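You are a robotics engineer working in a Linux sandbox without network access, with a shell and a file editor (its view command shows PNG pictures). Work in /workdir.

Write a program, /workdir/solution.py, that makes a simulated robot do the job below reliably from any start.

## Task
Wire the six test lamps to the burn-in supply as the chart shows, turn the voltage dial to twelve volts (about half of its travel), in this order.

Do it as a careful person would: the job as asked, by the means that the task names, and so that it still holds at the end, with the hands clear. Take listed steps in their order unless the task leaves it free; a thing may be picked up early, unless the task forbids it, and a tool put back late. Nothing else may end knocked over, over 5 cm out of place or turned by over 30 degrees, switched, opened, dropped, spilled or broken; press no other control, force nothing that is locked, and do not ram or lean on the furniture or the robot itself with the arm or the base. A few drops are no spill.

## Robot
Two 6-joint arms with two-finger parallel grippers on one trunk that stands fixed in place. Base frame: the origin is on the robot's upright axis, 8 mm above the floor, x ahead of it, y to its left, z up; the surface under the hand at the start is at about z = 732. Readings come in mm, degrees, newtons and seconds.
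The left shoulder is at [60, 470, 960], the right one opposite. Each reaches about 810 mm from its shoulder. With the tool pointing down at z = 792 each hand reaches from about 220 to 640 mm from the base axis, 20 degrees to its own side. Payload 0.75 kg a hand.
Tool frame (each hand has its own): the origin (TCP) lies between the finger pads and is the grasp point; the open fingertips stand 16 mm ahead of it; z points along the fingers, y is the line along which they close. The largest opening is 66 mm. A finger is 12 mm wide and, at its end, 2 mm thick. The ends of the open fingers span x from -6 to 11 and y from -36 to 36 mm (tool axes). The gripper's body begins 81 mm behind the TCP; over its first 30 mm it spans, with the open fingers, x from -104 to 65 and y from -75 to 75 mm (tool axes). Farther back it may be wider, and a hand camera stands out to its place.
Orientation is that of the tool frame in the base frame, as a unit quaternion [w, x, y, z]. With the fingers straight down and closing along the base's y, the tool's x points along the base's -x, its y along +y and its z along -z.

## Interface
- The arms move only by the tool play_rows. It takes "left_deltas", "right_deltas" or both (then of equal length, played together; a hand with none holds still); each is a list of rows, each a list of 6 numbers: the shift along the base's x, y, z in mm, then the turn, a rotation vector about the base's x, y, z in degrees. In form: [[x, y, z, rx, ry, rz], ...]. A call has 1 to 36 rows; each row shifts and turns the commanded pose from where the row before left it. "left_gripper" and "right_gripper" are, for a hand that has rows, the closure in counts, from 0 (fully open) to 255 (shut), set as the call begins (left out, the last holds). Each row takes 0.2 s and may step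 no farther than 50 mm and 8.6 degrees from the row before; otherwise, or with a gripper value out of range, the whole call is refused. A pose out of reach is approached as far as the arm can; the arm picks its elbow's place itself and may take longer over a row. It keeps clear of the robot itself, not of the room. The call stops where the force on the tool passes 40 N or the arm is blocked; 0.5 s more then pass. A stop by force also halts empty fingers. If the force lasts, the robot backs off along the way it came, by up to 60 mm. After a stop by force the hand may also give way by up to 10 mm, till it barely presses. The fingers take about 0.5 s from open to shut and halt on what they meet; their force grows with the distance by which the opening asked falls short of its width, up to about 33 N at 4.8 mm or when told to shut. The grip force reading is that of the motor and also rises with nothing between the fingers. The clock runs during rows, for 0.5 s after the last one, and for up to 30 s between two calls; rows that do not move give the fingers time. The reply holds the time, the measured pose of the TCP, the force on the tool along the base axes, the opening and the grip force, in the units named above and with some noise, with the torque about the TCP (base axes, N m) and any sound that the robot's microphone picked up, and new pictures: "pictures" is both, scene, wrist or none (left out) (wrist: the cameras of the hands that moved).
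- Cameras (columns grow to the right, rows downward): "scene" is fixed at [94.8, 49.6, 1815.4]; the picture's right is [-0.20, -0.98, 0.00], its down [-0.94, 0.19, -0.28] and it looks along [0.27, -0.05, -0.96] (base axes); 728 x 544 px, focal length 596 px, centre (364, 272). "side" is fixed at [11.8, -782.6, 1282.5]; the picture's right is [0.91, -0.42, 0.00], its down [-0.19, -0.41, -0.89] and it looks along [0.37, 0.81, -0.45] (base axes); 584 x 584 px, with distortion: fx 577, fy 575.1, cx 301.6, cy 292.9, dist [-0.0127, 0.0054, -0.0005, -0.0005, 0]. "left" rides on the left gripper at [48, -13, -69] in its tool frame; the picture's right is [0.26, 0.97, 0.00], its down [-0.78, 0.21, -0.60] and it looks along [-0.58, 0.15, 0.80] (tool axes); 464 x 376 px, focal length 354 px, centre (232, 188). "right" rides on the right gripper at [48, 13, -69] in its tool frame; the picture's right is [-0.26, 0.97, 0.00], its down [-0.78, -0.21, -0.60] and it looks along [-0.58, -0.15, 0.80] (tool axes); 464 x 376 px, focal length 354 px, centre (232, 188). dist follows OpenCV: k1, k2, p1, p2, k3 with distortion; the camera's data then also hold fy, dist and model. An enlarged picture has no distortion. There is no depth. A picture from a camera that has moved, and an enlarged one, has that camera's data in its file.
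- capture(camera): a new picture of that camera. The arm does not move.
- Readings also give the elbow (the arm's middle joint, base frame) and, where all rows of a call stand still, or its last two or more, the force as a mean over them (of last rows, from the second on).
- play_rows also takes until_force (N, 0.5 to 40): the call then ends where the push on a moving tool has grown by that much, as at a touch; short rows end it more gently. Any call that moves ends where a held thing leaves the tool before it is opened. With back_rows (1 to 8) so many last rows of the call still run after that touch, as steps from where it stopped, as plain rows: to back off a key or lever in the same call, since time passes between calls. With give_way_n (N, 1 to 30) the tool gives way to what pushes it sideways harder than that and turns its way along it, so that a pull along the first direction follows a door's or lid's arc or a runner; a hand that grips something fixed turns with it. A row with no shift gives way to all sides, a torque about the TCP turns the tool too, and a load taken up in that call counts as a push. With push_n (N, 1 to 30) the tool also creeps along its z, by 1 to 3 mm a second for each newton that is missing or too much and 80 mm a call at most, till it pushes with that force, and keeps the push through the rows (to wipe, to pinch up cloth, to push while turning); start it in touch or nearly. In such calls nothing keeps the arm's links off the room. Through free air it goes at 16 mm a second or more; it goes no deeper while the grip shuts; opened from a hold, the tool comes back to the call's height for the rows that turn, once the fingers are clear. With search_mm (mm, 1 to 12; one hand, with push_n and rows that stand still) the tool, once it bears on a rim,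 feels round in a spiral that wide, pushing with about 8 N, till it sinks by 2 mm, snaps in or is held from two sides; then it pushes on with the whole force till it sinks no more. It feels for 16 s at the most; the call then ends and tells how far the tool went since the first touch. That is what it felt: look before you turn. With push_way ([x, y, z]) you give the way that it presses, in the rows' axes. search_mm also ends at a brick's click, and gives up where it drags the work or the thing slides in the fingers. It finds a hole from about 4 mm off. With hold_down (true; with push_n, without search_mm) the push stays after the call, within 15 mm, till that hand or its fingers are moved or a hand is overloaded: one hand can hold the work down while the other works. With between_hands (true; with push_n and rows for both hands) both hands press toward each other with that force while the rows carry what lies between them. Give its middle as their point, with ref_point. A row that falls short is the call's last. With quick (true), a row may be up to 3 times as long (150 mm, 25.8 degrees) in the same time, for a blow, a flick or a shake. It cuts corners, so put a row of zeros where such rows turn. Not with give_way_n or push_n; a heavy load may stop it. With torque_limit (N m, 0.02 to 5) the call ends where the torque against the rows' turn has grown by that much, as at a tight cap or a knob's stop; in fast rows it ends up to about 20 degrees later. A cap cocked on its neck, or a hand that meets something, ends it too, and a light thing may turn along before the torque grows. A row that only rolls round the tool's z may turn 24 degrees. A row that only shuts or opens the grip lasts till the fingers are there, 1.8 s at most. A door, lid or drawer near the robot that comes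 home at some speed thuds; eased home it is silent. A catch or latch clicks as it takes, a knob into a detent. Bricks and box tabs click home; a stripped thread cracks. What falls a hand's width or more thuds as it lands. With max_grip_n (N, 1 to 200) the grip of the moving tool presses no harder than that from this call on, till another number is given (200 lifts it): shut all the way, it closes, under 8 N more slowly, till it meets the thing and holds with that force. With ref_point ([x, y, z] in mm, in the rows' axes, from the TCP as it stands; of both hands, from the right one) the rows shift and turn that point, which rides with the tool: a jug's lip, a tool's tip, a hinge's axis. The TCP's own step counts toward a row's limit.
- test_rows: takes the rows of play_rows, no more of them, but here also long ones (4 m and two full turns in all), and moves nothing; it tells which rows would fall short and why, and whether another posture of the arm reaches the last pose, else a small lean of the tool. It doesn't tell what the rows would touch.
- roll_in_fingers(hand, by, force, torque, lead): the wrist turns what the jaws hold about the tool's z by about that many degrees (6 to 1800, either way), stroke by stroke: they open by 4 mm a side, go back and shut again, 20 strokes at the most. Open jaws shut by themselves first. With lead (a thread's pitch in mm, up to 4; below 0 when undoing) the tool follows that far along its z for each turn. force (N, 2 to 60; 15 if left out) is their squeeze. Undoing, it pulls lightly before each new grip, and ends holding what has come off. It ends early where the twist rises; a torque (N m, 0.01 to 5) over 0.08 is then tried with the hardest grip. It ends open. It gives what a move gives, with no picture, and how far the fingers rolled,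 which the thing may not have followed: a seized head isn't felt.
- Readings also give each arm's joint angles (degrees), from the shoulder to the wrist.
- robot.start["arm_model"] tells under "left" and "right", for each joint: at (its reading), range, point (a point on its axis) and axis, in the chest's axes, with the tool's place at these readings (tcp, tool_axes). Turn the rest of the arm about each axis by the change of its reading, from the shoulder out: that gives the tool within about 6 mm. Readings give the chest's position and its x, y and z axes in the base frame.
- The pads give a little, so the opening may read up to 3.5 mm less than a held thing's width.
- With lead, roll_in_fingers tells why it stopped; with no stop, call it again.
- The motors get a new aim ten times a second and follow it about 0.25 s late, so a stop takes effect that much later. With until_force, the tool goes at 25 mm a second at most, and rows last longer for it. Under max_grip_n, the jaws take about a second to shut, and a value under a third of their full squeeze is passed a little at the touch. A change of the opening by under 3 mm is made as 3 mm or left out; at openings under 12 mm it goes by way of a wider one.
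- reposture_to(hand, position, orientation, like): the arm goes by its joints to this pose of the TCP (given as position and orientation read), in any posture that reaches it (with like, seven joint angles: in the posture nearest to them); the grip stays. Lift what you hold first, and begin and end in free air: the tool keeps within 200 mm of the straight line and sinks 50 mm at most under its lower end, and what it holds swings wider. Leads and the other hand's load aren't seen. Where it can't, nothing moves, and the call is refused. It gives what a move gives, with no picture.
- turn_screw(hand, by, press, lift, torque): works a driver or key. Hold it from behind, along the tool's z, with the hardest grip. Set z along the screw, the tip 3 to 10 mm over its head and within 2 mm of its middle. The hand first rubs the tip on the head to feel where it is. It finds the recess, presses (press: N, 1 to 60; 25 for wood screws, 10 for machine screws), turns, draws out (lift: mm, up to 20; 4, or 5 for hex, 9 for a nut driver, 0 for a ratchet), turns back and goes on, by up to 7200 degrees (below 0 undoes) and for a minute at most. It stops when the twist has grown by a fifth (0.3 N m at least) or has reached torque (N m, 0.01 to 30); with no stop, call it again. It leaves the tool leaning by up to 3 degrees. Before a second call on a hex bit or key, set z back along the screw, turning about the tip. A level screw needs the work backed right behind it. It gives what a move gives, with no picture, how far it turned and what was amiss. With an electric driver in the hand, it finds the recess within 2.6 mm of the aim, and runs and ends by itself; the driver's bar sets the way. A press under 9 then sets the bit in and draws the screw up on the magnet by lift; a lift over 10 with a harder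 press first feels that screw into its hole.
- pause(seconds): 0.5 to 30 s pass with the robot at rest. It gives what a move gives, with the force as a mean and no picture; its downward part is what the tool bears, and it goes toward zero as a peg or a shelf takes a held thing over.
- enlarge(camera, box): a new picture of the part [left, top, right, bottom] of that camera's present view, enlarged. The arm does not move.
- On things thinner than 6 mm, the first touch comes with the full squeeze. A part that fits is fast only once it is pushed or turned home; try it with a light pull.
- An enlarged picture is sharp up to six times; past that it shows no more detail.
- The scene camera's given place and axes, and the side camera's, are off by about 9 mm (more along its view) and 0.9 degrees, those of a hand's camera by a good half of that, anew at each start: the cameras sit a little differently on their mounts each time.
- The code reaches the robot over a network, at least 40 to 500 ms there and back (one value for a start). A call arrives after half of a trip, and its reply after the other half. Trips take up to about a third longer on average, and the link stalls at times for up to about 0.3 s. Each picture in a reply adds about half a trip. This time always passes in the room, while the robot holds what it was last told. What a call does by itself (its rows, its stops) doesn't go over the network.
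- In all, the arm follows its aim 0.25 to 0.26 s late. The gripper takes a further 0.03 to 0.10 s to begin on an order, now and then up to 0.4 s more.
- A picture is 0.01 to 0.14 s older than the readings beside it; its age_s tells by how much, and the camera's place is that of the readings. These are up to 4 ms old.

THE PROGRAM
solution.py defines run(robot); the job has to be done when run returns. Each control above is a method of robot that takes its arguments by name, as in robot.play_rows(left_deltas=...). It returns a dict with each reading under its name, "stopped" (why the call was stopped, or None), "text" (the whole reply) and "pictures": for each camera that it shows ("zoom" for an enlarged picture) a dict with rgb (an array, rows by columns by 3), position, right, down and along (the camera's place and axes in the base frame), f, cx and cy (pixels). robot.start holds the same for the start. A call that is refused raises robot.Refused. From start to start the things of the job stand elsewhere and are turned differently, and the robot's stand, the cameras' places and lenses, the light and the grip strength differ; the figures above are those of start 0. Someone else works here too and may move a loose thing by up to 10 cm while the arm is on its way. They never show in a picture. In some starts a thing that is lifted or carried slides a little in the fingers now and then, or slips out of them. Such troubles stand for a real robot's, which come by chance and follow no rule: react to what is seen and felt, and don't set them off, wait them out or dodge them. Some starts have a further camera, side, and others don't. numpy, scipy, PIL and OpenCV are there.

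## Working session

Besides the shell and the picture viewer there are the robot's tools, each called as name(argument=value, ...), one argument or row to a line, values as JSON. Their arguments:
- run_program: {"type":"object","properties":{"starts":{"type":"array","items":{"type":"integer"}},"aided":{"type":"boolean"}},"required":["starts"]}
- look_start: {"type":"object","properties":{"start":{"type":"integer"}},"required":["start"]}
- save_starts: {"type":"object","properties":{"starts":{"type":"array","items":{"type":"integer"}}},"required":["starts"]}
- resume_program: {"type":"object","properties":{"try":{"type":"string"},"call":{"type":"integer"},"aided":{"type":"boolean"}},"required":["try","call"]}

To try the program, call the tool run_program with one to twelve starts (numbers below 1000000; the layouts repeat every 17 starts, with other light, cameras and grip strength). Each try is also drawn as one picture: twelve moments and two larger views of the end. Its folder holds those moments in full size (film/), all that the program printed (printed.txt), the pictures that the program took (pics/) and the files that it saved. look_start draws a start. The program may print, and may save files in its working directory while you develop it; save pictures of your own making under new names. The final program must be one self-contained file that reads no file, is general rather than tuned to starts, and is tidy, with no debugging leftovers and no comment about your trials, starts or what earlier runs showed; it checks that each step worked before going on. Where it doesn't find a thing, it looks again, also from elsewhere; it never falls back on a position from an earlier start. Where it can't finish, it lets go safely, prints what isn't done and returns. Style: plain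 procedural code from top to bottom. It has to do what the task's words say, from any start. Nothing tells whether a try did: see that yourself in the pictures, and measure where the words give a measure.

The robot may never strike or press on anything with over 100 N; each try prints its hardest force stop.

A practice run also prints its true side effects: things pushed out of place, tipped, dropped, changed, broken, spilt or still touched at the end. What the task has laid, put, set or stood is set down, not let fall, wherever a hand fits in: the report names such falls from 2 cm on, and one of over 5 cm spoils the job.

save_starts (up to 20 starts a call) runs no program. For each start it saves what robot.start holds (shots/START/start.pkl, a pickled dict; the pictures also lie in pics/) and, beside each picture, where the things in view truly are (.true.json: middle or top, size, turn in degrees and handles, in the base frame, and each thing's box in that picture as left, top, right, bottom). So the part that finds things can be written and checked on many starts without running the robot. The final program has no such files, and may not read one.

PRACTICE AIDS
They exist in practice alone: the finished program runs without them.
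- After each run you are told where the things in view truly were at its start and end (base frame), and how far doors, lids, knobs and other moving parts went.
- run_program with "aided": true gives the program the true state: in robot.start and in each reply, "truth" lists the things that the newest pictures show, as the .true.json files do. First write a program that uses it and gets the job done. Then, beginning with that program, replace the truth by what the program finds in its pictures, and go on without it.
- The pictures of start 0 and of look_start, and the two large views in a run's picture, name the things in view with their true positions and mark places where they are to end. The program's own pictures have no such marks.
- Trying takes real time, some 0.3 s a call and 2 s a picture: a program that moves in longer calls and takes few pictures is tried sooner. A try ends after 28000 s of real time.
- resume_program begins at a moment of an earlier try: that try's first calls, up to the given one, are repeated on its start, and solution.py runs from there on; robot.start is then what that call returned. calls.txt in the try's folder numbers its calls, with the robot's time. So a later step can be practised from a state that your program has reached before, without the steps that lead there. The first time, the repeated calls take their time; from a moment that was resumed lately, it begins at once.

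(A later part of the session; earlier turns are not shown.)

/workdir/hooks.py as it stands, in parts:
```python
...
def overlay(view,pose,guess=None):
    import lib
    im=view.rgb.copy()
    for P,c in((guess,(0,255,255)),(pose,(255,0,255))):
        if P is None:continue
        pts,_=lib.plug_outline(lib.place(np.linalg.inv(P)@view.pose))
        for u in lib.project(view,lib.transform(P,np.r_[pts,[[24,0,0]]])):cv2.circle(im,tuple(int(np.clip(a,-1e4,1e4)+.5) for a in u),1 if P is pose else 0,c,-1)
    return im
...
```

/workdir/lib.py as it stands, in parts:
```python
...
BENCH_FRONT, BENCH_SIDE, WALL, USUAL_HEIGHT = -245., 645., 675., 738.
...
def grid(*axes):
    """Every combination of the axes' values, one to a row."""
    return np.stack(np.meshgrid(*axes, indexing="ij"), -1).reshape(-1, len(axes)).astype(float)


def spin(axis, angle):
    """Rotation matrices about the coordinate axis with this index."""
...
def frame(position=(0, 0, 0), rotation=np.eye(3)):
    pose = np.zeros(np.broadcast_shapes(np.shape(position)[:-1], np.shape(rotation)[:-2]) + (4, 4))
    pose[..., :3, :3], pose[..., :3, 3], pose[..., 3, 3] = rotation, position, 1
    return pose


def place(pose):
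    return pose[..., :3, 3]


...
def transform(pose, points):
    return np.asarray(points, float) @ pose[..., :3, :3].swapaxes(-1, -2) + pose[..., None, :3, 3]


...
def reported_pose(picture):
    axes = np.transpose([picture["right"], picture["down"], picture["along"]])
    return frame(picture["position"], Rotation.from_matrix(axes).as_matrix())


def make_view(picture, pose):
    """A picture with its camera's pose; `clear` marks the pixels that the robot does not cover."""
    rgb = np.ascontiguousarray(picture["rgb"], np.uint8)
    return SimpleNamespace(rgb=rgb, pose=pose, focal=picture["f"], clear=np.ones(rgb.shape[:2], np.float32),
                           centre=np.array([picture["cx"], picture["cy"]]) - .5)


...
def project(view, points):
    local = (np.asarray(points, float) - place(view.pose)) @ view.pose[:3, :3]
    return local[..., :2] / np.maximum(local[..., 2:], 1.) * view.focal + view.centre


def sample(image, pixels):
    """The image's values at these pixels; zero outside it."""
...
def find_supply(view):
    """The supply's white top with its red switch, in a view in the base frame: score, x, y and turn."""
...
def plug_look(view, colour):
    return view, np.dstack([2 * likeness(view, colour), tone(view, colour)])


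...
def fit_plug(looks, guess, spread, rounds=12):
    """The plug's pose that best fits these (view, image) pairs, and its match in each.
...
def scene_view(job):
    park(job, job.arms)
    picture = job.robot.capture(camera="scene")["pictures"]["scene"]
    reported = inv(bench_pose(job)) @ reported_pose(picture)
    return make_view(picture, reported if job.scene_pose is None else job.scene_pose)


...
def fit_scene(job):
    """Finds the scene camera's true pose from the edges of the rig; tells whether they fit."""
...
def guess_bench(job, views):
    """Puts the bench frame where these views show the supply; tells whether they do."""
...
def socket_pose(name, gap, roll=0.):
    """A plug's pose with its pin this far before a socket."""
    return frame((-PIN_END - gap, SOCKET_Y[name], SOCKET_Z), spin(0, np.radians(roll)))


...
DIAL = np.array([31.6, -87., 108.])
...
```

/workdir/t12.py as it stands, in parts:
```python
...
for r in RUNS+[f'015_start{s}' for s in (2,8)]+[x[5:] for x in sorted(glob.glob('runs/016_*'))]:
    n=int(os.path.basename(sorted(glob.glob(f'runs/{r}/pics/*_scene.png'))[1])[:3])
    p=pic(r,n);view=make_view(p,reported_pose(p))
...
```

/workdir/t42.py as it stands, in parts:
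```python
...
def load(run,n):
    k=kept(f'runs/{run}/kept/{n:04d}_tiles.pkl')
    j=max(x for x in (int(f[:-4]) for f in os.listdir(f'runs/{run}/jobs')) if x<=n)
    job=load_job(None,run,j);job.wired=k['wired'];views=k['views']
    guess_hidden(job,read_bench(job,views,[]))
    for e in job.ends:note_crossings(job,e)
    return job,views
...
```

run_program(
  starts=[121,122,126,128,129,130,131,132,134,135,136,137],
)

```text
start 121: the program ran to its end; ended at 1121 s after 617 calls; force stops 0; side effects: none; picture: runs/038_start121/film.png
truly, at the start (base frame, mm): red lead middle [400.0, 128.0, 734.0]; red plug middle [416.0, 373.0, 737.0], turned 167.0 degrees; red plug middle [367.0, -118.0, 737.0], turned 71.0 degrees; yellow lead middle [287.0, 62.0, 733.0]; yellow plug middle [288.0, 314.0, 737.0], turned -63.0 degrees; yellow plug middle [286.0, -190.0, 737.0], turned -57.0 degrees; blue lead middle [463.0, 4.0, 733.0]; blue plug middle [477.0, 255.0, 737.0], turned -78.0 degrees; blue plug middle [448.0, -248.0, 737.0], turned -78.0 degrees; white lead middle [397.0, -74.0, 734.0]; white plug middle [361.0, 171.0, 737.0], turned -73.0 degrees; white plug middle [394.0, -325.0, 737.0], turned 84.0 degrees; green lead middle [410.0, 75.0, 733.0]; green plug middle [372.0, 320.0, 737.0], turned -43.0 degrees; green plug middle [429.0, -174.0, 737.0], turned -85.0 degrees; black lead middle [352.0, 39.0, 733.0]
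truly, at the end (base frame, mm): red lead middle [386.0, 245.0, 749.0]; red plug middle [491.0, 408.0, 775.0], turned 82.0 degrees; red plug middle [484.0, 81.0, 775.0], turned -91.0 degrees; yellow lead middle [380.0, 154.0, 755.0]; yellow plug middle [489.0, 313.0, 775.0], turned -99.0 degrees; yellow plug middle [483.0, -2.0, 775.0], turned 93.0 degrees; blue lead middle [367.0, 204.0, 750.0]; blue plug middle [488.0, 218.0, 775.0], turned -41.0 degrees; blue plug middle [485.0, 123.0, 775.0], turned -174.0 degrees; white lead middle [366.0, -88.0, 749.0]; white plug middle [483.0, 39.0, 775.0], turned 87.0 degrees; white plug middle [480.0, -182.0, 775.0], turned -92.0 degrees; green lead middle [367.0, -213.0, 749.0]; green plug middle [481.0, -87.0, 775.0], turned -22.0 degrees; green plug middle [477.0, -277.0, 775.0], turned -139.0 degrees; black lead middle [374.0, -205.0, 753.0]
The six lamps are wired as the chart shows, and the dial stands at twelve volts.

start 122: the program ran to its end; ended at 1221 s after 632 calls; force stops 0; side effects: none; picture: runs/038_start122/film.png
truly, at the start (base frame, mm): red lead middle [403.0, 102.0, 734.0]; red plug middle [464.0, 337.0, 737.0], turned -178.0 degrees; red plug middle [358.0, -131.0, 739.0], turned 11.0 degrees; yellow lead middle [256.0, -38.0, 734.0]; yellow plug middle [281.0, 213.0, 737.0], turned -69.0 degrees; yellow plug middle [230.0, -288.0, 737.0], turned -62.0 degrees; blue lead middle [437.0, -6.0, 734.0]; blue plug middle [465.0, 245.0, 737.0], turned -114.0 degrees; blue plug middle [408.0, -256.0, 737.0], turned -84.0 degrees; white lead middle [346.0, -184.0, 734.0]; white plug middle [317.0, 66.0, 738.0], turned -86.0 degrees; white plug middle [374.0, -434.0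, 737.0], turned -20.0 degrees; green lead middle [385.0, 3.0, 734.0]; green plug middle [407.0, 253.0, 737.0], turned -28.0 degrees; green plug middle [360.0, -247.0, 737.0], turned -90.0 degrees; black lead middle [329.0, -16.0, 734.0]
truly, at the end (base frame, mm): red lead middle [377.0, 226.0, 751.0]; red plug middle [496.0, 377.0, 776.0], turned 92.0 degrees; red plug middle [459.0, 52.0, 776.0], turned 79.0 degrees; yellow lead middle [363.0, 135.0, 750.0]; yellow plug middle [486.0, 282.0, 776.0], turned -31.0 degrees; yellow plug middle [449.0, -31.0, 776.0], turned 89.0 degrees; blue lead middle [341.0, 150.0, 752.0]; blue plug middle [475.0, 188.0, 776.0], turned -65.0 degrees; blue plug middle [464.0, 94.0, 776.0], turned -140.0 degrees; white lead middle [319.0, -87.0, 752.0]; white plug middle [454.0, 10.0, 776.0], turned 80.0 degrees; white plug middle [428.0, -209.0, 776.0], turned -36.0 degrees; green lead middle [304.0, -202.0, 751.0]; green plug middle [439.0, -115.0, 776.0], turned -17.0 degrees; green plug middle [418.0, -303.0, 776.0], turned 82.0 degrees; black lead middle [324.0, -226.0, 751.0]
The six lamps are wired as the chart shows, and the dial stands at twelve volts.

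start 126: the program ran to its end; ended at 1282 s after 669 calls; force stops 0; side effects: none; picture: runs/038_start126/film.png
truly, at the start (base frame, mm): red lead middle [367.0, 87.0, 737.0]; red plug middle [362.0, 338.0, 741.0], turned -103.0 degrees; red plug middle [370.0, -165.0, 741.0], turned 138.0 degrees; yellow lead middle [276.0, -74.0, 737.0]; yellow plug middle [278.0, 178.0, 741.0], turned -64.0 degrees; yellow plug middle [275.0, -325.0, 741.0], turned -57.0 degrees; blue lead middle [413.0, 18.0, 737.0]; blue plug middle [424.0, 269.0, 741.0], turned -21.0 degrees; blue plug middle [402.0, -234.0, 741.0], turned -79.0 degrees; white lead middle [322.0, -100.0, 737.0]; white plug middle [313.0, 151.0, 741.0], turned -81.0 degrees; white plug middle [331.0, -352.0, 741.0], turned -48.0 degrees; green lead middle [396.0, 109.0, 737.0]; green plug middle [402.0, 361.0, 741.0], turned 56.0 degrees; green plug middle [370.0, -139.0, 751.0], turned 91.0 degrees; black lead middle [345.0, 3.0, 737.0]
truly, at the end (base frame, mm): red lead middle [358.0, 264.0, 753.0]; red plug middle [454.0, 432.0, 780.0], turned 95.0 degrees; red plug middle [464.0, 106.0, 779.0], turned -127.0 degrees; yellow lead middle [357.0, 174.0, 757.0]; yellow plug middle [456.0, 337.0, 779.0], turned 91.0 degrees; yellow plug middle [469.0, 22.0, 779.0], turned 159.0 degrees; blue lead middle [347.0, 233.0, 754.0]; blue plug middle [460.0, 243.0, 779.0], turned 7.0 degrees; blue plug middle [464.0, 148.0, 779.0], turned -176.0 degrees; white lead middle [349.0, -53.0, 755.0]; white plug middle [467.0, 64.0, 779.0], turned -57.0 degrees; white plug middle [475.0, -157.0, 779.0], turned -84.0 degrees; green lead middle [349.0, -168.0, 754.0]; green plug middle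 [470.0, -62.0, 779.0], turned 9.0 degrees; green plug middle [477.0, -252.0, 779.0], turned 53.0 degrees; black lead middle [374.0, -188.0, 753.0]
The six lamps are wired as the chart shows, and the dial stands at twelve volts.

start 128: the program ran to its end; ended at 1711 s after 705 calls; force stops 0; side effects: none; picture: runs/038_start128/film.png
truly, at the start (base frame, mm): red lead middle [324.0, 14.0, 753.0]; red plug middle [323.0, 265.0, 756.0], turned -104.0 degrees; red plug middle [326.0, -238.0, 756.0], turned -47.0 degrees; yellow lead middle [241.0, -51.0, 753.0]; yellow plug middle [256.0, 200.0, 756.0], turned -67.0 degrees; yellow plug middle [226.0, -302.0, 756.0], turned -60.0 degrees; blue lead middle [421.0, 10.0, 753.0]; blue plug middle [428.0, 262.0, 756.0], turned -75.0 degrees; blue plug middle [414.0, -242.0, 756.0], turned -77.0 degrees; white lead middle [277.0, -155.0, 753.0]; white plug middle [306.0, 95.0, 757.0], turned -104.0 degrees; white plug middle [257.0, -406.0, 756.0], turned 67.0 degrees; green lead middle [375.0, 49.0, 753.0]; green plug middle [368.0, 301.0, 756.0], turned -83.0 degrees; green plug middle [381.0, -203.0, 756.0], turned -50.0 degrees; black lead middle [296.0, -76.0, 753.0]
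truly, at the end (base frame, mm): red lead middle [337.0, 193.0, 768.0]; red plug middle [442.0, 353.0, 794.0], turned 73.0 degrees; red plug middle [435.0, 26.0, 794.0], turned 176.0 degrees; yellow lead middle [331.0, 99.0, 770.0]; yellow plug middle [439.0, 257.0, 795.0], turned -27.0 degrees; yellow plug middle [433.0, -58.0, 795.0], turned -121.0 degrees; blue lead middle [309.0, 116.0, 770.0]; blue plug middle [438.0, 163.0, 795.0], turned -160.0 degrees; blue plug middle [436.0, 68.0, 794.0], turned 170.0 degrees; white lead middle [324.0, -155.0, 771.0]; white plug middle [434.0, -17.0, 795.0], turned 85.0 degrees; white plug middle [428.0, -237.0, 795.0], turned 89.0 degrees; green lead middle [314.0, -268.0, 770.0]; green plug middle [430.0, -142.0, 795.0], turned 2.0 degrees; green plug middle [425.0, -332.0, 795.0], turned 84.0 degrees; black lead middle [324.0, -259.0, 772.0]
The six lamps are wired as the chart shows, and the dial stands at twelve volts.

start 129: the program ran to its end; ended at 1259 s after 648 calls; force stops 0; side effects: none; picture: runs/038_start129/film.png
truly, at the start (base frame, mm): red lead middle [436.0, 204.0, 752.0]; red plug middle [480.0, 451.0, 756.0], turned -101.0 degrees; red plug middle [393.0, -43.0, 756.0], turned -77.0 degrees; yellow lead middle [317.0, -48.0, 753.0]; yellow plug middle [288.0, 202.0, 756.0], turned 6.0 degrees; yellow plug middle [350.0, -296.0, 756.0], turned -100.0 degrees; blue lead middle [447.0, 60.0, 752.0]; blue plug middle [472.0, 311.0, 756.0], turned -175.0 degrees; blue plug middle [423.0, -190.0, 756.0], turned -82.0 degrees; white lead middle [337.0, 163.0, 753.0]; white plug middle [352.0, 414.0, 756.0], turned 84.0 degrees; white plug middle [339.0, -88.0, 756.0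], turned -81.0 degrees; green lead middle [448.0, 170.0, 754.0]; green plug middle [434.0, 414.0, 756.0], turned -19.0 degrees; green plug middle [411.0, -60.0, 756.0], turned -133.0 degrees; black lead middle [331.0, 45.0, 752.0]
truly, at the end (base frame, mm): red lead middle [393.0, 326.0, 768.0]; red plug middle [497.0, 490.0, 794.0], turned -27.0 degrees; red plug middle [491.0, 163.0, 795.0], turned 113.0 degrees; yellow lead middle [386.0, 237.0, 772.0]; yellow plug middle [495.0, 395.0, 795.0], turned -29.0 degrees; yellow plug middle [489.0, 79.0, 794.0], turned 159.0 degrees; blue lead middle [375.0, 292.0, 769.0]; blue plug middle [493.0, 300.0, 795.0], turned -34.0 degrees; blue plug middle [491.0, 205.0, 794.0], turned -178.0 degrees; white lead middle [366.0, 8.0, 770.0]; white plug middle [490.0, 121.0, 794.0], turned -13.0 degrees; white plug middle [486.0, -100.0, 795.0], turned -76.0 degrees; green lead middle [361.0, -97.0, 769.0]; green plug middle [488.0, -5.0, 794.0], turned 85.0 degrees; green plug middle [484.0, -195.0, 795.0], turned -32.0 degrees; black lead middle [384.0, -124.0, 769.0]
The six lamps are wired as the chart shows, and the dial stands at twelve volts.

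start 130: the program ran to its end; ended at 1382 s after 693 calls; force stops 0; side effects: none; picture: runs/038_start130/film.png
truly, at the start (base frame, mm): red lead middle [339.0, 63.0, 753.0]; red plug middle [357.0, 314.0, 756.0], turned 91.0 degrees; red plug middle [354.0, -185.0, 756.0], turned -75.0 degrees; yellow lead middle [305.0, -116.0, 752.0]; yellow plug middle [292.0, 136.0, 756.0], turned -56.0 degrees; yellow plug middle [322.0, -367.0, 756.0], turned 0.0 degrees; blue lead middle [451.0, -39.0, 752.0]; blue plug middle [474.0, 211.0, 756.0], turned -79.0 degrees; blue plug middle [427.0, -290.0, 756.0], turned -81.0 degrees; white lead middle [284.0, -52.0, 753.0]; white plug middle [330.0, 192.0, 756.0], turned 85.0 degrees; white plug middle [261.0, -297.0, 756.0], turned -92.0 degrees; green lead middle [413.0, 13.0, 752.0]; green plug middle [440.0, 264.0, 756.0], turned -90.0 degrees; green plug middle [385.0, -237.0, 756.0], turned -57.0 degrees; black lead middle [344.0, -9.0, 753.0]
truly, at the end (base frame, mm): red lead middle [386.0, 231.0, 769.0]; red plug middle [501.0, 387.0, 795.0], turned -151.0 degrees; red plug middle [473.0, 62.0, 795.0], turned -133.0 degrees; yellow lead middle [373.0, 143.0, 773.0]; yellow plug middle [494.0, 293.0, 795.0], turned 60.0 degrees; yellow plug middle [464.0, -22.0, 794.0], turned 92.0 degrees; blue lead middle [367.0, 197.0, 770.0]; blue plug middle [485.0, 198.0, 795.0], turned -73.0 degrees; blue plug middle [477.0, 104.0, 795.0], turned 176.0 degrees; white lead middle [341.0, -96.0, 769.0]; white plug middle [468.0, 20.0, 795.0], turned 83.0 degrees; white plug middle [449.0, -200.0, 795.0], turned 127.0 degrees; green lead middle [335.0, -223.0, 770.0]; green plug middle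 [457.0, -106.0, 795.0], turned 55.0 degrees; green plug middle [441.0, -295.0, 795.0], turned 6.0 degrees; black lead middle [342.0, -217.0, 772.0]
The six lamps are wired as the chart shows, and the dial stands at twelve volts.

start 131: the program ran to its end; ended at 1586 s after 695 calls; force stops 0; side effects: none; picture: runs/038_start131/film.png
truly, at the start (base frame, mm): red lead middle [370.0, 199.0, 747.0]; red plug middle [311.0, 442.0, 750.0], turned -174.0 degrees; red plug middle [441.0, -41.0, 752.0], turned 20.0 degrees; yellow lead middle [258.0, 42.0, 747.0]; yellow plug middle [248.0, 293.0, 750.0], turned -61.0 degrees; yellow plug middle [268.0, -210.0, 750.0], turned -54.0 degrees; blue lead middle [419.0, -13.0, 747.0]; blue plug middle [393.0, 234.0, 750.0], turned 119.0 degrees; blue plug middle [419.0, -262.0, 750.0], turned 165.0 degrees; white lead middle [345.0, -32.0, 748.0]; white plug middle [340.0, 206.0, 750.0], turned -130.0 degrees; white plug middle [327.0, -276.0, 750.0], turned -114.0 degrees; green lead middle [423.0, 57.0, 748.0]; green plug middle [421.0, 308.0, 750.0], turned 39.0 degrees; green plug middle [428.0, -194.0, 750.0], turned -89.0 degrees; black lead middle [327.0, 87.0, 747.0]
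truly, at the end (base frame, mm): red lead middle [333.0, 295.0, 763.0]; red plug middle [423.0, 464.0, 789.0], turned 88.0 degrees; red plug middle [444.0, 137.0, 789.0], turned 39.0 degrees; yellow lead middle [335.0, 201.0, 764.0]; yellow plug middle [429.0, 368.0, 789.0], turned 94.0 degrees; yellow plug middle [451.0, 53.0, 789.0], turned -152.0 degrees; blue lead middle [310.0, 214.0, 765.0]; blue plug middle [436.0, 274.0, 789.0], turned 26.0 degrees; blue plug middle [441.0, 179.0, 789.0], turned 106.0 degrees; white lead middle [333.0, -26.0, 765.0]; white plug middle [448.0, 95.0, 789.0], turned -55.0 degrees; white plug middle [462.0, -126.0, 789.0], turned -139.0 degrees; green lead middle [339.0, -142.0, 764.0]; green plug middle [457.0, -31.0, 789.0], turned 32.0 degrees; green plug middle [469.0, -221.0, 789.0], turned -153.0 degrees; black lead middle [363.0, -161.0, 763.0]
The six lamps are wired as the chart shows, and the dial stands at twelve volts.

start 132: the program ran to its end; ended at 1420 s after 667 calls; force stops 0; side effects: none; picture: runs/038_start132/film.png
truly, at the start (base frame, mm): red lead middle [449.0, 172.0, 740.0]; red plug middle [426.0, 422.0, 743.0], turned -163.0 degrees; red plug middle [461.0, -78.0, 743.0], turned -104.0 degrees; yellow lead middle [354.0, 31.0, 740.0]; yellow plug middle [347.0, 283.0, 743.0], turned -62.0 degrees; yellow plug middle [360.0, -220.0, 743.0], turned -55.0 degrees; blue lead middle [534.0, 48.0, 740.0]; blue plug middle [518.0, 300.0, 743.0], turned 60.0 degrees; blue plug middle [551.0, -203.0, 743.0], turned 106.0 degrees; white lead middle [423.0, -120.0, 740.0]; white plug middle [403.0, 131.0, 743.0], turned -80.0 degrees; white plug middle [443.0, -371.0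, 743.0], turned -46.0 degrees; green lead middle [494.0, -31.0, 740.0]; green plug middle [493.0, 221.0, 743.0], turned -88.0 degrees; green plug middle [496.0, -282.0, 743.0], turned -39.0 degrees; black lead middle [459.0, 48.0, 741.0]
truly, at the end (base frame, mm): red lead middle [432.0, 273.0, 755.0]; red plug middle [522.0, 442.0, 781.0], turned 11.0 degrees; red plug middle [543.0, 116.0, 782.0], turned 131.0 degrees; yellow lead middle [433.0, 180.0, 760.0]; yellow plug middle [527.0, 347.0, 782.0], turned -30.0 degrees; yellow plug middle [548.0, 32.0, 782.0], turned 98.0 degrees; blue lead middle [418.0, 234.0, 756.0]; blue plug middle [534.0, 253.0, 782.0], turned 23.0 degrees; blue plug middle [541.0, 158.0, 781.0], turned -166.0 degrees; white lead middle [431.0, -47.0, 757.0]; white plug middle [545.0, 73.0, 782.0], turned 94.0 degrees; white plug middle [560.0, -147.0, 782.0], turned 25.0 degrees; green lead middle [436.0, -160.0, 757.0]; green plug middle [555.0, -52.0, 782.0], turned 91.0 degrees; green plug middle [567.0, -242.0, 782.0], turned -180.0 degrees; black lead middle [461.0, -182.0, 756.0]
The six lamps are wired as the chart shows, and the dial stands at twelve volts.

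start 134: the program ran to its end; ended at 1286 s after 622 calls; force stops 1, the hardest at 40 N; side effects: none; picture: runs/038_start134/film.png
truly, at the start (base frame, mm): red lead middle [343.0, 60.0, 748.0]; red plug middle [343.0, 312.0, 751.0], turned -81.0 degrees; red plug middle [338.0, -191.0, 751.0], turned -68.0 degrees; yellow lead middle [258.0, -86.0, 747.0]; yellow plug middle [276.0, 165.0, 751.0], turned -67.0 degrees; yellow plug middle [240.0, -337.0, 751.0], turned -61.0 degrees; blue lead middle [427.0, -18.0, 747.0]; blue plug middle [444.0, 234.0, 751.0], turned -76.0 degrees; blue plug middle [410.0, -269.0, 751.0], turned -77.0 degrees; white lead middle [294.0, -175.0, 747.0]; white plug middle [308.0, 77.0, 751.0], turned -89.0 degrees; white plug middle [280.0, -426.0, 751.0], turned -56.0 degrees; green lead middle [406.0, 70.0, 747.0]; green plug middle [437.0, 320.0, 751.0], turned -95.0 degrees; green plug middle [375.0, -180.0, 751.0], turned -53.0 degrees; black lead middle [332.0, -97.0, 747.0]
truly, at the end (base frame, mm): red lead middle [365.0, 189.0, 763.0]; red plug middle [479.0, 343.0, 789.0], turned -18.0 degrees; red plug middle [453.0, 18.0, 789.0], turned 171.0 degrees; yellow lead middle [355.0, 97.0, 765.0]; yellow plug middle [472.0, 249.0, 789.0], turned -23.0 degrees; yellow plug middle [448.0, -66.0, 789.0], turned -134.0 degrees; blue lead middle [333.0, 114.0, 765.0]; blue plug middle [465.0, 154.0, 789.0], turned -74.0 degrees; blue plug middle [457.0, 59.0, 789.0], turned 174.0 degrees; white lead middle [320.0, -129.0, 765.0]; white plug middle [450.0, -25.0, 789.0], turned 87.0 degrees; white plug middle [434.0, -245.0, 790.0], turned 46.0 degrees; green lead middle [309.0, -242.0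, 765.0]; green plug middle [441.0, -150.0, 789.0], turned -48.0 degrees; green plug middle [426.0, -339.0, 790.0], turned 79.0 degrees; black lead middle [331.0, -266.0, 764.0]
The six lamps are wired as the chart shows, and the dial stands at twelve volts.

start 135: the program ran to its end; ended at 1359 s after 683 calls; force stops 0; side effects: none; picture: runs/038_start135/film.png
truly, at the start (base frame, mm): red lead middle [417.0, 72.0, 748.0]; red plug middle [404.0, 317.0, 751.0], turned -130.0 degrees; red plug middle [419.0, -174.0, 751.0], turned -95.0 degrees; yellow lead middle [371.0, -91.0, 747.0]; yellow plug middle [316.0, 153.0, 751.0], turned 73.0 degrees; yellow plug middle [411.0, -338.0, 751.0], turned -65.0 degrees; blue lead middle [473.0, 59.0, 747.0]; blue plug middle [464.0, 311.0, 751.0], turned -71.0 degrees; blue plug middle [482.0, -193.0, 751.0], turned -73.0 degrees; white lead middle [335.0, -9.0, 748.0]; white plug middle [330.0, 242.0, 751.0], turned 11.0 degrees; white plug middle [346.0, -259.0, 751.0], turned -105.0 degrees; green lead middle [441.0, 69.0, 747.0]; green plug middle [432.0, 320.0, 751.0], turned -68.0 degrees; green plug middle [449.0, -183.0, 751.0], turned -52.0 degrees; black lead middle [417.0, -24.0, 747.0]
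truly, at the end (base frame, mm): red lead middle [394.0, 250.0, 763.0]; red plug middle [490.0, 420.0, 789.0], turned -32.0 degrees; red plug middle [501.0, 93.0, 789.0], turned 92.0 degrees; yellow lead middle [392.0, 160.0, 768.0]; yellow plug middle [494.0, 325.0, 789.0], turned -89.0 degrees; yellow plug middle [502.0, 9.0, 789.0], turned 95.0 degrees; blue lead middle [377.0, 212.0, 764.0]; blue plug middle [496.0, 230.0, 789.0], turned -22.0 degrees; blue plug middle [499.0, 135.0, 789.0], turned -175.0 degrees; white lead middle [383.0, -65.0, 765.0]; white plug middle [502.0, 51.0, 789.0], turned 90.0 degrees; white plug middle [508.0, -170.0, 789.0], turned -87.0 degrees; green lead middle [384.0, -180.0, 764.0]; green plug middle [505.0, -75.0, 789.0], turned 79.0 degrees; green plug middle [511.0, -265.0, 789.0], turned -85.0 degrees; black lead middle [408.0, -202.0, 763.0]
The six lamps are wired as the chart shows, and the dial stands at twelve volts.

start 136: the program ran to its end; ended at 1694 s after 793 calls; force stops 13, the hardest at 40 N; side effects: none; picture: runs/038_start136/film.png
truly, at the start (base frame, mm): red lead middle [380.0, 93.0, 736.0]; red plug middle [390.0, 344.0, 740.0], turned -97.0 degrees; red plug middle [370.0, -158.0, 740.0], turned -35.0 degrees; yellow lead middle [326.0, -150.0, 737.0]; yellow plug middle [281.0, 96.0, 740.0], turned -5.0 degrees; yellow plug middle [369.0, -397.0, 740.0], turned -101.0 degrees; blue lead middle [432.0, -40.0, 736.0]; blue plug middle [436.0, 212.0, 740.0], turned -75.0 degrees; blue plug middle [426.0, -292.0, 740.0], turned -77.0 degrees; white lead middle [310.0, -115.0, 739.0]; white plug middle [319.0, 133.0, 740.0], turned -84.0 degrees; white plug middle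 [281.0, -363.0, 740.0], turned 175.0 degrees; green lead middle [335.0, -19.0, 736.0]; green plug middle [284.0, 228.0, 740.0], turned -10.0 degrees; green plug middle [380.0, -266.0, 740.0], turned -48.0 degrees; black lead middle [337.0, -43.0, 737.0]
truly, at the end (base frame, mm): red lead middle [362.0, 201.0, 752.0]; red plug middle [467.0, 362.0, 778.0], turned 91.0 degrees; red plug middle [460.0, 35.0, 778.0], turned 175.0 degrees; yellow lead middle [359.0, 102.0, 754.0]; yellow plug middle [465.0, 267.0, 778.0], turned -49.0 degrees; yellow plug middle [458.0, -50.0, 778.0], turned 91.0 degrees; blue lead middle [336.0, 135.0, 755.0]; blue plug middle [463.0, 172.0, 778.0], turned -115.0 degrees; blue plug middle [462.0, 77.0, 778.0], turned 110.0 degrees; white lead middle [351.0, -155.0, 750.0]; white plug middle [460.0, -7.0, 778.0], turned 77.0 degrees; white plug middle [456.0, -228.0, 778.0], turned 159.0 degrees; green lead middle [395.0, -175.0, 764.0]; green plug middle [459.0, -133.0, 779.0], turned -131.0 degrees; green plug middle [455.0, -323.0, 778.0], turned -91.0 degrees; black lead middle [408.0, -215.0, 764.0]
The six lamps are wired as the chart shows, and the dial stands at twelve volts.

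start 137: the program ran to its end; ended at 1257 s after 629 calls; force stops 0; side effects: none; picture: runs/038_start137/film.png
truly, at the start (base frame, mm): red lead middle [411.0, 175.0, 740.0]; red plug middle [389.0, 425.0, 744.0], turned -81.0 degrees; red plug middle [435.0, -76.0, 744.0], turned -88.0 degrees; yellow lead middle [259.0, 11.0, 740.0]; yellow plug middle [258.0, 263.0, 744.0], turned -63.0 degrees; yellow plug middle [260.0, -241.0, 744.0], turned -56.0 degrees; blue lead middle [426.0, 22.0, 741.0]; blue plug middle [423.0, 272.0, 744.0], turned -83.0 degrees; blue plug middle [418.0, -229.0, 744.0], turned -80.0 degrees; white lead middle [302.0, -93.0, 740.0]; white plug middle [292.0, 158.0, 744.0], turned -82.0 degrees; white plug middle [311.0, -345.0, 744.0], turned -49.0 degrees; green lead middle [403.0, 112.0, 742.0]; green plug middle [447.0, 342.0, 744.0], turned -31.0 degrees; green plug middle [390.0, -111.0, 744.0], turned -77.0 degrees; black lead middle [347.0, -34.0, 740.0]
truly, at the end (base frame, mm): red lead middle [357.0, 273.0, 756.0]; red plug middle [464.0, 433.0, 782.0], turned -5.0 degrees; red plug middle [453.0, 107.0, 782.0], turned 123.0 degrees; yellow lead middle [350.0, 182.0, 760.0]; yellow plug middle [462.0, 338.0, 782.0], turned -148.0 degrees; yellow plug middle [450.0, 23.0, 782.0], turned 138.0 degrees; blue lead middle [340.0, 236.0, 757.0]; blue plug middle [458.0, 244.0, 782.0], turned -45.0 degrees; blue plug middle [455.0, 149.0, 782.0], turned 163.0 degrees; white lead middle [326.0, -44.0, 758.0]; white plug middle [451.0, 65.0, 782.0], turned 5.0 degrees; white plug middle [445.0, -156.0, 782.0], turned -142.0 degrees; green lead middle [319.0, -160.0, 757.0]; green plug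 middle [448.0, -62.0, 782.0], turned 39.0 degrees; green plug middle [441.0, -251.0, 782.0], turned -40.0 degrees; black lead middle [342.0, -181.0, 757.0]
The six lamps are wired as the chart shows, and the dial stands at twelve volts.
```

```bash
cd /workdir && cat > endcheck.py <<'E'
import sys,glob,json,cv2,numpy as np
from lib import *
rows=[]
for d in sorted(glob.glob(f'runs/{sys.argv[1]}_start*')):
    num=lambda f:int(f.split('/')[-1].split('_')[0])
    zs=sorted(glob.glob(d+'/pics/*_zoom.png'),key=num)[-4:]
    sc=sorted(glob.glob(d+'/pics/*_scene.png'),key=num)[-1]
    def V(f):
        j=json.load(open(f[:-3]+'json'));j['rgb']=cv2.imread(f)[...,::-1];return make_view(j,reported_pose(j))
    s,x,y,yaw=find_supply(V(sc));B=frame((x,y,USUAL_HEIGHT),spin(2,yaw))
    G=transform(B,grid(np.arange(12,-62,-.75),np.arange(430,-430,-.75),[45])).reshape(99,-1,3);im=np.zeros(G.shape,np.uint8)
    for f in [sc]+zs[1:]:
        t=V(f);u=project(t,G);m=sample(t.clear,u)>.99;im[m]=sample(t.rgb,u)[m]
    t=V(zs[0]);D=transform(B,DIAL+grid(np.linspace(40,-40,99),np.linspace(50,-50,124),[0])).reshape(99,-1,3)
    im=np.hstack([im,sample(t.rgb,project(t,D))]).copy();cv2.putText(im,d.split('start')[1],(2,92),0,.5,(255,255,255),1)
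    rows.append(im)
cv2.imwrite('v/end.png',np.vstack(rows)[...,::-1])
E
python endcheck.py 038; grep -c "" runs/038_start136/calls.txt; grep -v -E "(play_rows|capture|enlarge|pause)$" runs/038_start136/calls.txt | head -5
```

```text
793
```

View /workdir/v/end.png

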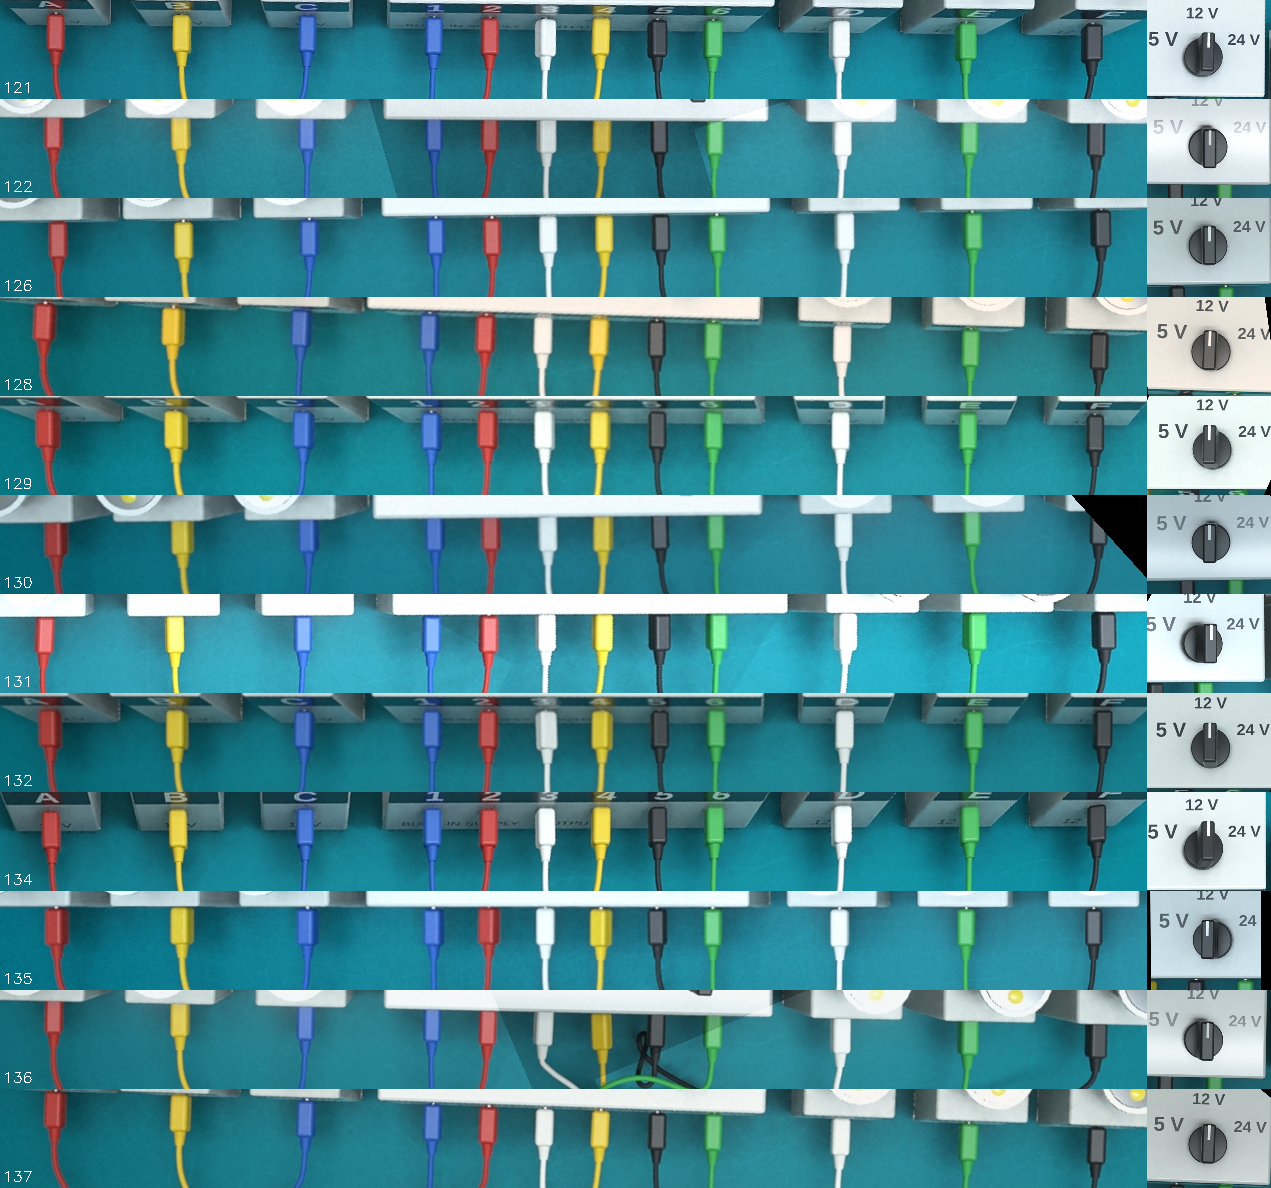

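```bash
cd /workdir && cat > seq.py <<'E'
import sys,glob,json,cv2,numpy as np
from lib import *
d='runs/'+sys.argv[1];lo,hi=int(sys.argv[2]),int(sys.argv[3]);step=float(sys.argv[4]) if len(sys.argv)>4 else 2
num=lambda f:int(f.split('/')[-1].split('_')[0])
def V(f):
    j=json.load(open(f[:-3]+'json'));j['rgb']=cv2.imread(f)[...,::-1];return make_view(j,reported_pose(j))
scs=sorted(glob.glob(d+'/pics/*_scene.png'),key=num);zs={num(f):f for f in glob.glob(d+'/pics/*_zoom.png')}
s,x,y,yaw=find_supply(V(scs[1]));B=frame((x,y,USUAL_HEIGHT),spin(2,yaw));rows=[]
xs=np.arange(15,-255,-step)
for k,sc in list(enumerate(scs[3:]))[lo:hi]:
    G=transform(B,grid(xs,np.arange(620,-620,-step),[8])).reshape(len(xs),-1,3);im=np.zeros(G.shape,np.uint8)
    for f in [sc]+[zs[num(sc)+i] for i in (3,2,1) if num(sc)+i in zs]:
        t=V(f);u=project(t,G);m=sample(t.clear,u)>.99;im[m]=sample(t.rgb,u)[m]
    cv2.putText(im,f'{k}:{num(sc)}',(2,len(xs)-6),0,.5,(255,255,255),1);rows.append(im)
rows+=[0*im]*(len(rows)%2)
cv2.imwrite('v/seq.png',np.vstack([np.hstack(rows[i:i+2]) for i in range(0,len(rows),2)])[...,::-1]);print(len(scs)-3)
E
python seq.py 038_start136 0 24
```

```text
26
```

View /workdir/v/seq.png

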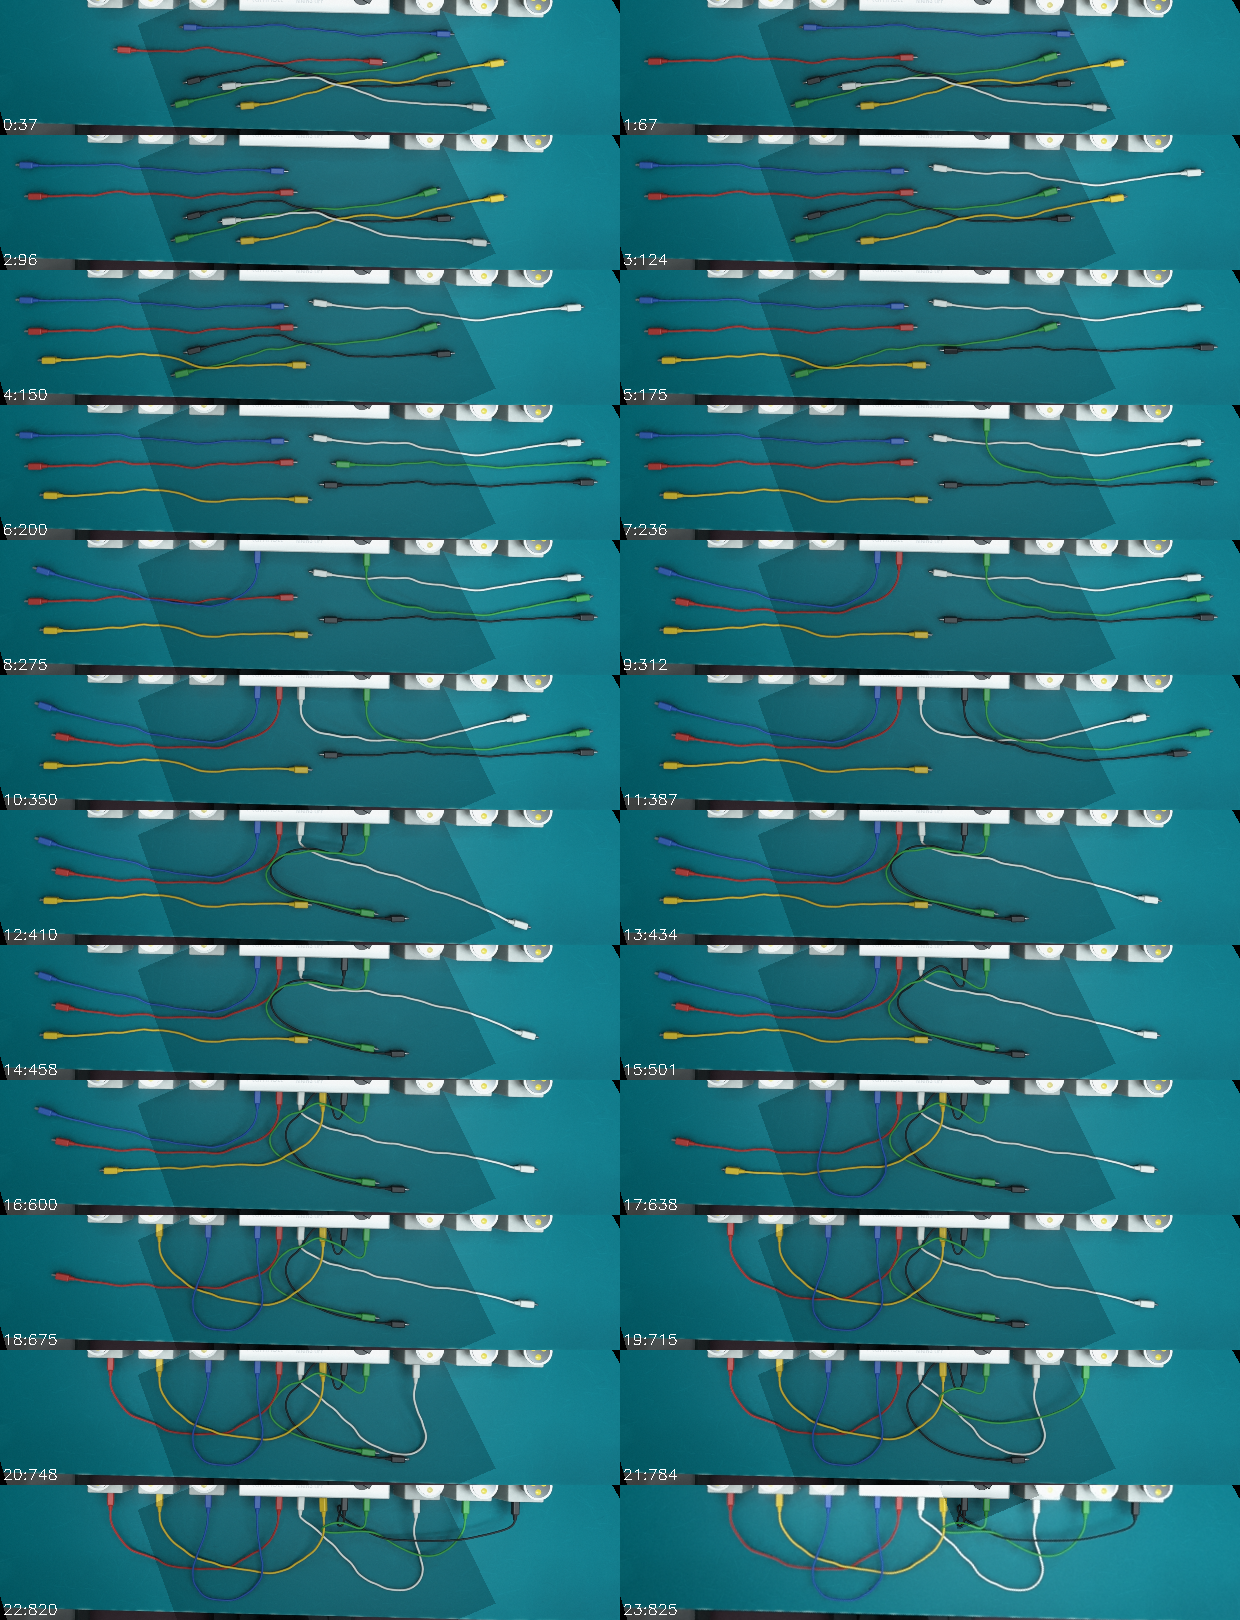

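```bash
cd /workdir && cat > t45.py <<'E'
import sys,glob,json,cv2,numpy as np,lib
from lib import *
d='runs/038_start136'
num=lambda f:int(f.split('/')[-1].split('_')[0])
P={num(f):f for f in glob.glob(d+'/pics/*.png')}
def pic(n):
    j=json.load(open(P[n][:-3]+'json'));j['rgb']=cv2.imread(P[n])[...,::-1];return j
class R:
    q=[2,4,5,6,7]
    def capture(s,camera):return {'pictures':{camera:pic(s.q.pop(0))}}
    def enlarge(s,**k):return {'pictures':{'zoom':pic(s.q.pop(0))}}
lib.park=lambda *a:0
job=SimpleNamespace(robot=R(),arms=[],scene_pose=None,bench=np.array([500,0,USUAL_HEIGHT,0]))
guess_bench(job,[scene_view(job)]);fit_scene(job);print(place(job.scene_pose))
out=[]
for n in (350,387,410,434,458,501,600,638,748,820):
    v=make_view(pic(n+1),job.scene_pose);line=[]
    for name,c in (('3','white'),('2','red'),('5','black')):
        home=socket_pose(name,-10);plug,match=fit_plug([plug_look(v,c)],home,[5,1.5,0,0,0,0],rounds=4);line+=[name,match[0].round(2),(place(plug)-place(home))[:2]]
        if c=='white':u=project(v,place(home)).astype(int);out.append(cv2.resize(np.vstack([im[u[1]-45:u[1]+45,u[0]-40:u[0]+40] for im in(v.rgb,overlay(v,None,plug))]),None,fx=2.5,fy=2.5))
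    print(n,*line)
cv2.imwrite('v/w.png',np.hstack(out[:6])[...,::-1])
E
python t45.py
```

```text
supply 0.97 460.00 -48.00 0.00
scene 375 375 1.06
[ 103.8   98.  1098.2]
350 3 0.6 [-5.5 -1.5] 2 0.8 [-3.2 -0.1] 5 0.06 [-3.8  0.3]
387 3 0.6 [-5.5 -1.5] 2 0.8 [-3.2 -0.1] 5 0.49 [-3. -1.]
410 3 0.58 [-3.5  1.4] 2 0.8 [-3.3 -0.1] 5 0.53 [-4.  -0.7]
434 3 0.69 [-5.  -2.4] 2 0.8 [-3.2 -0.1] 5 0.52 [-4.1 -0.7]
458 3 0.67 [-4.2 -0.3] 2 0.8 [-3.1 -0. ] 5 0.53 [-4.2 -0.7]
501 3 0.63 [-2.8 -0.4] 2 0.8 [-3.2 -0. ] 5 0.48 [-1.2 -1.2]
600 3 0.58 [-1.6  0.9] 2 0.8 [-3.2 -0. ] 5 0.49 [-3.6  0.4]
638 3 0.58 [-1.5  0.9] 2 0.8 [-3.2 -0. ] 5 0.5 [-3.7  0.3]
748 3 0.58 [-1.7  0.8] 2 0.79 [-3.5  0.1] 5 0.49 [-3.8  0.3]
820 3 0.59 [-4.3 -0. ] 2 0.79 [-3.5  0.1] 5 0.37 [-3.7 -0.5]
```

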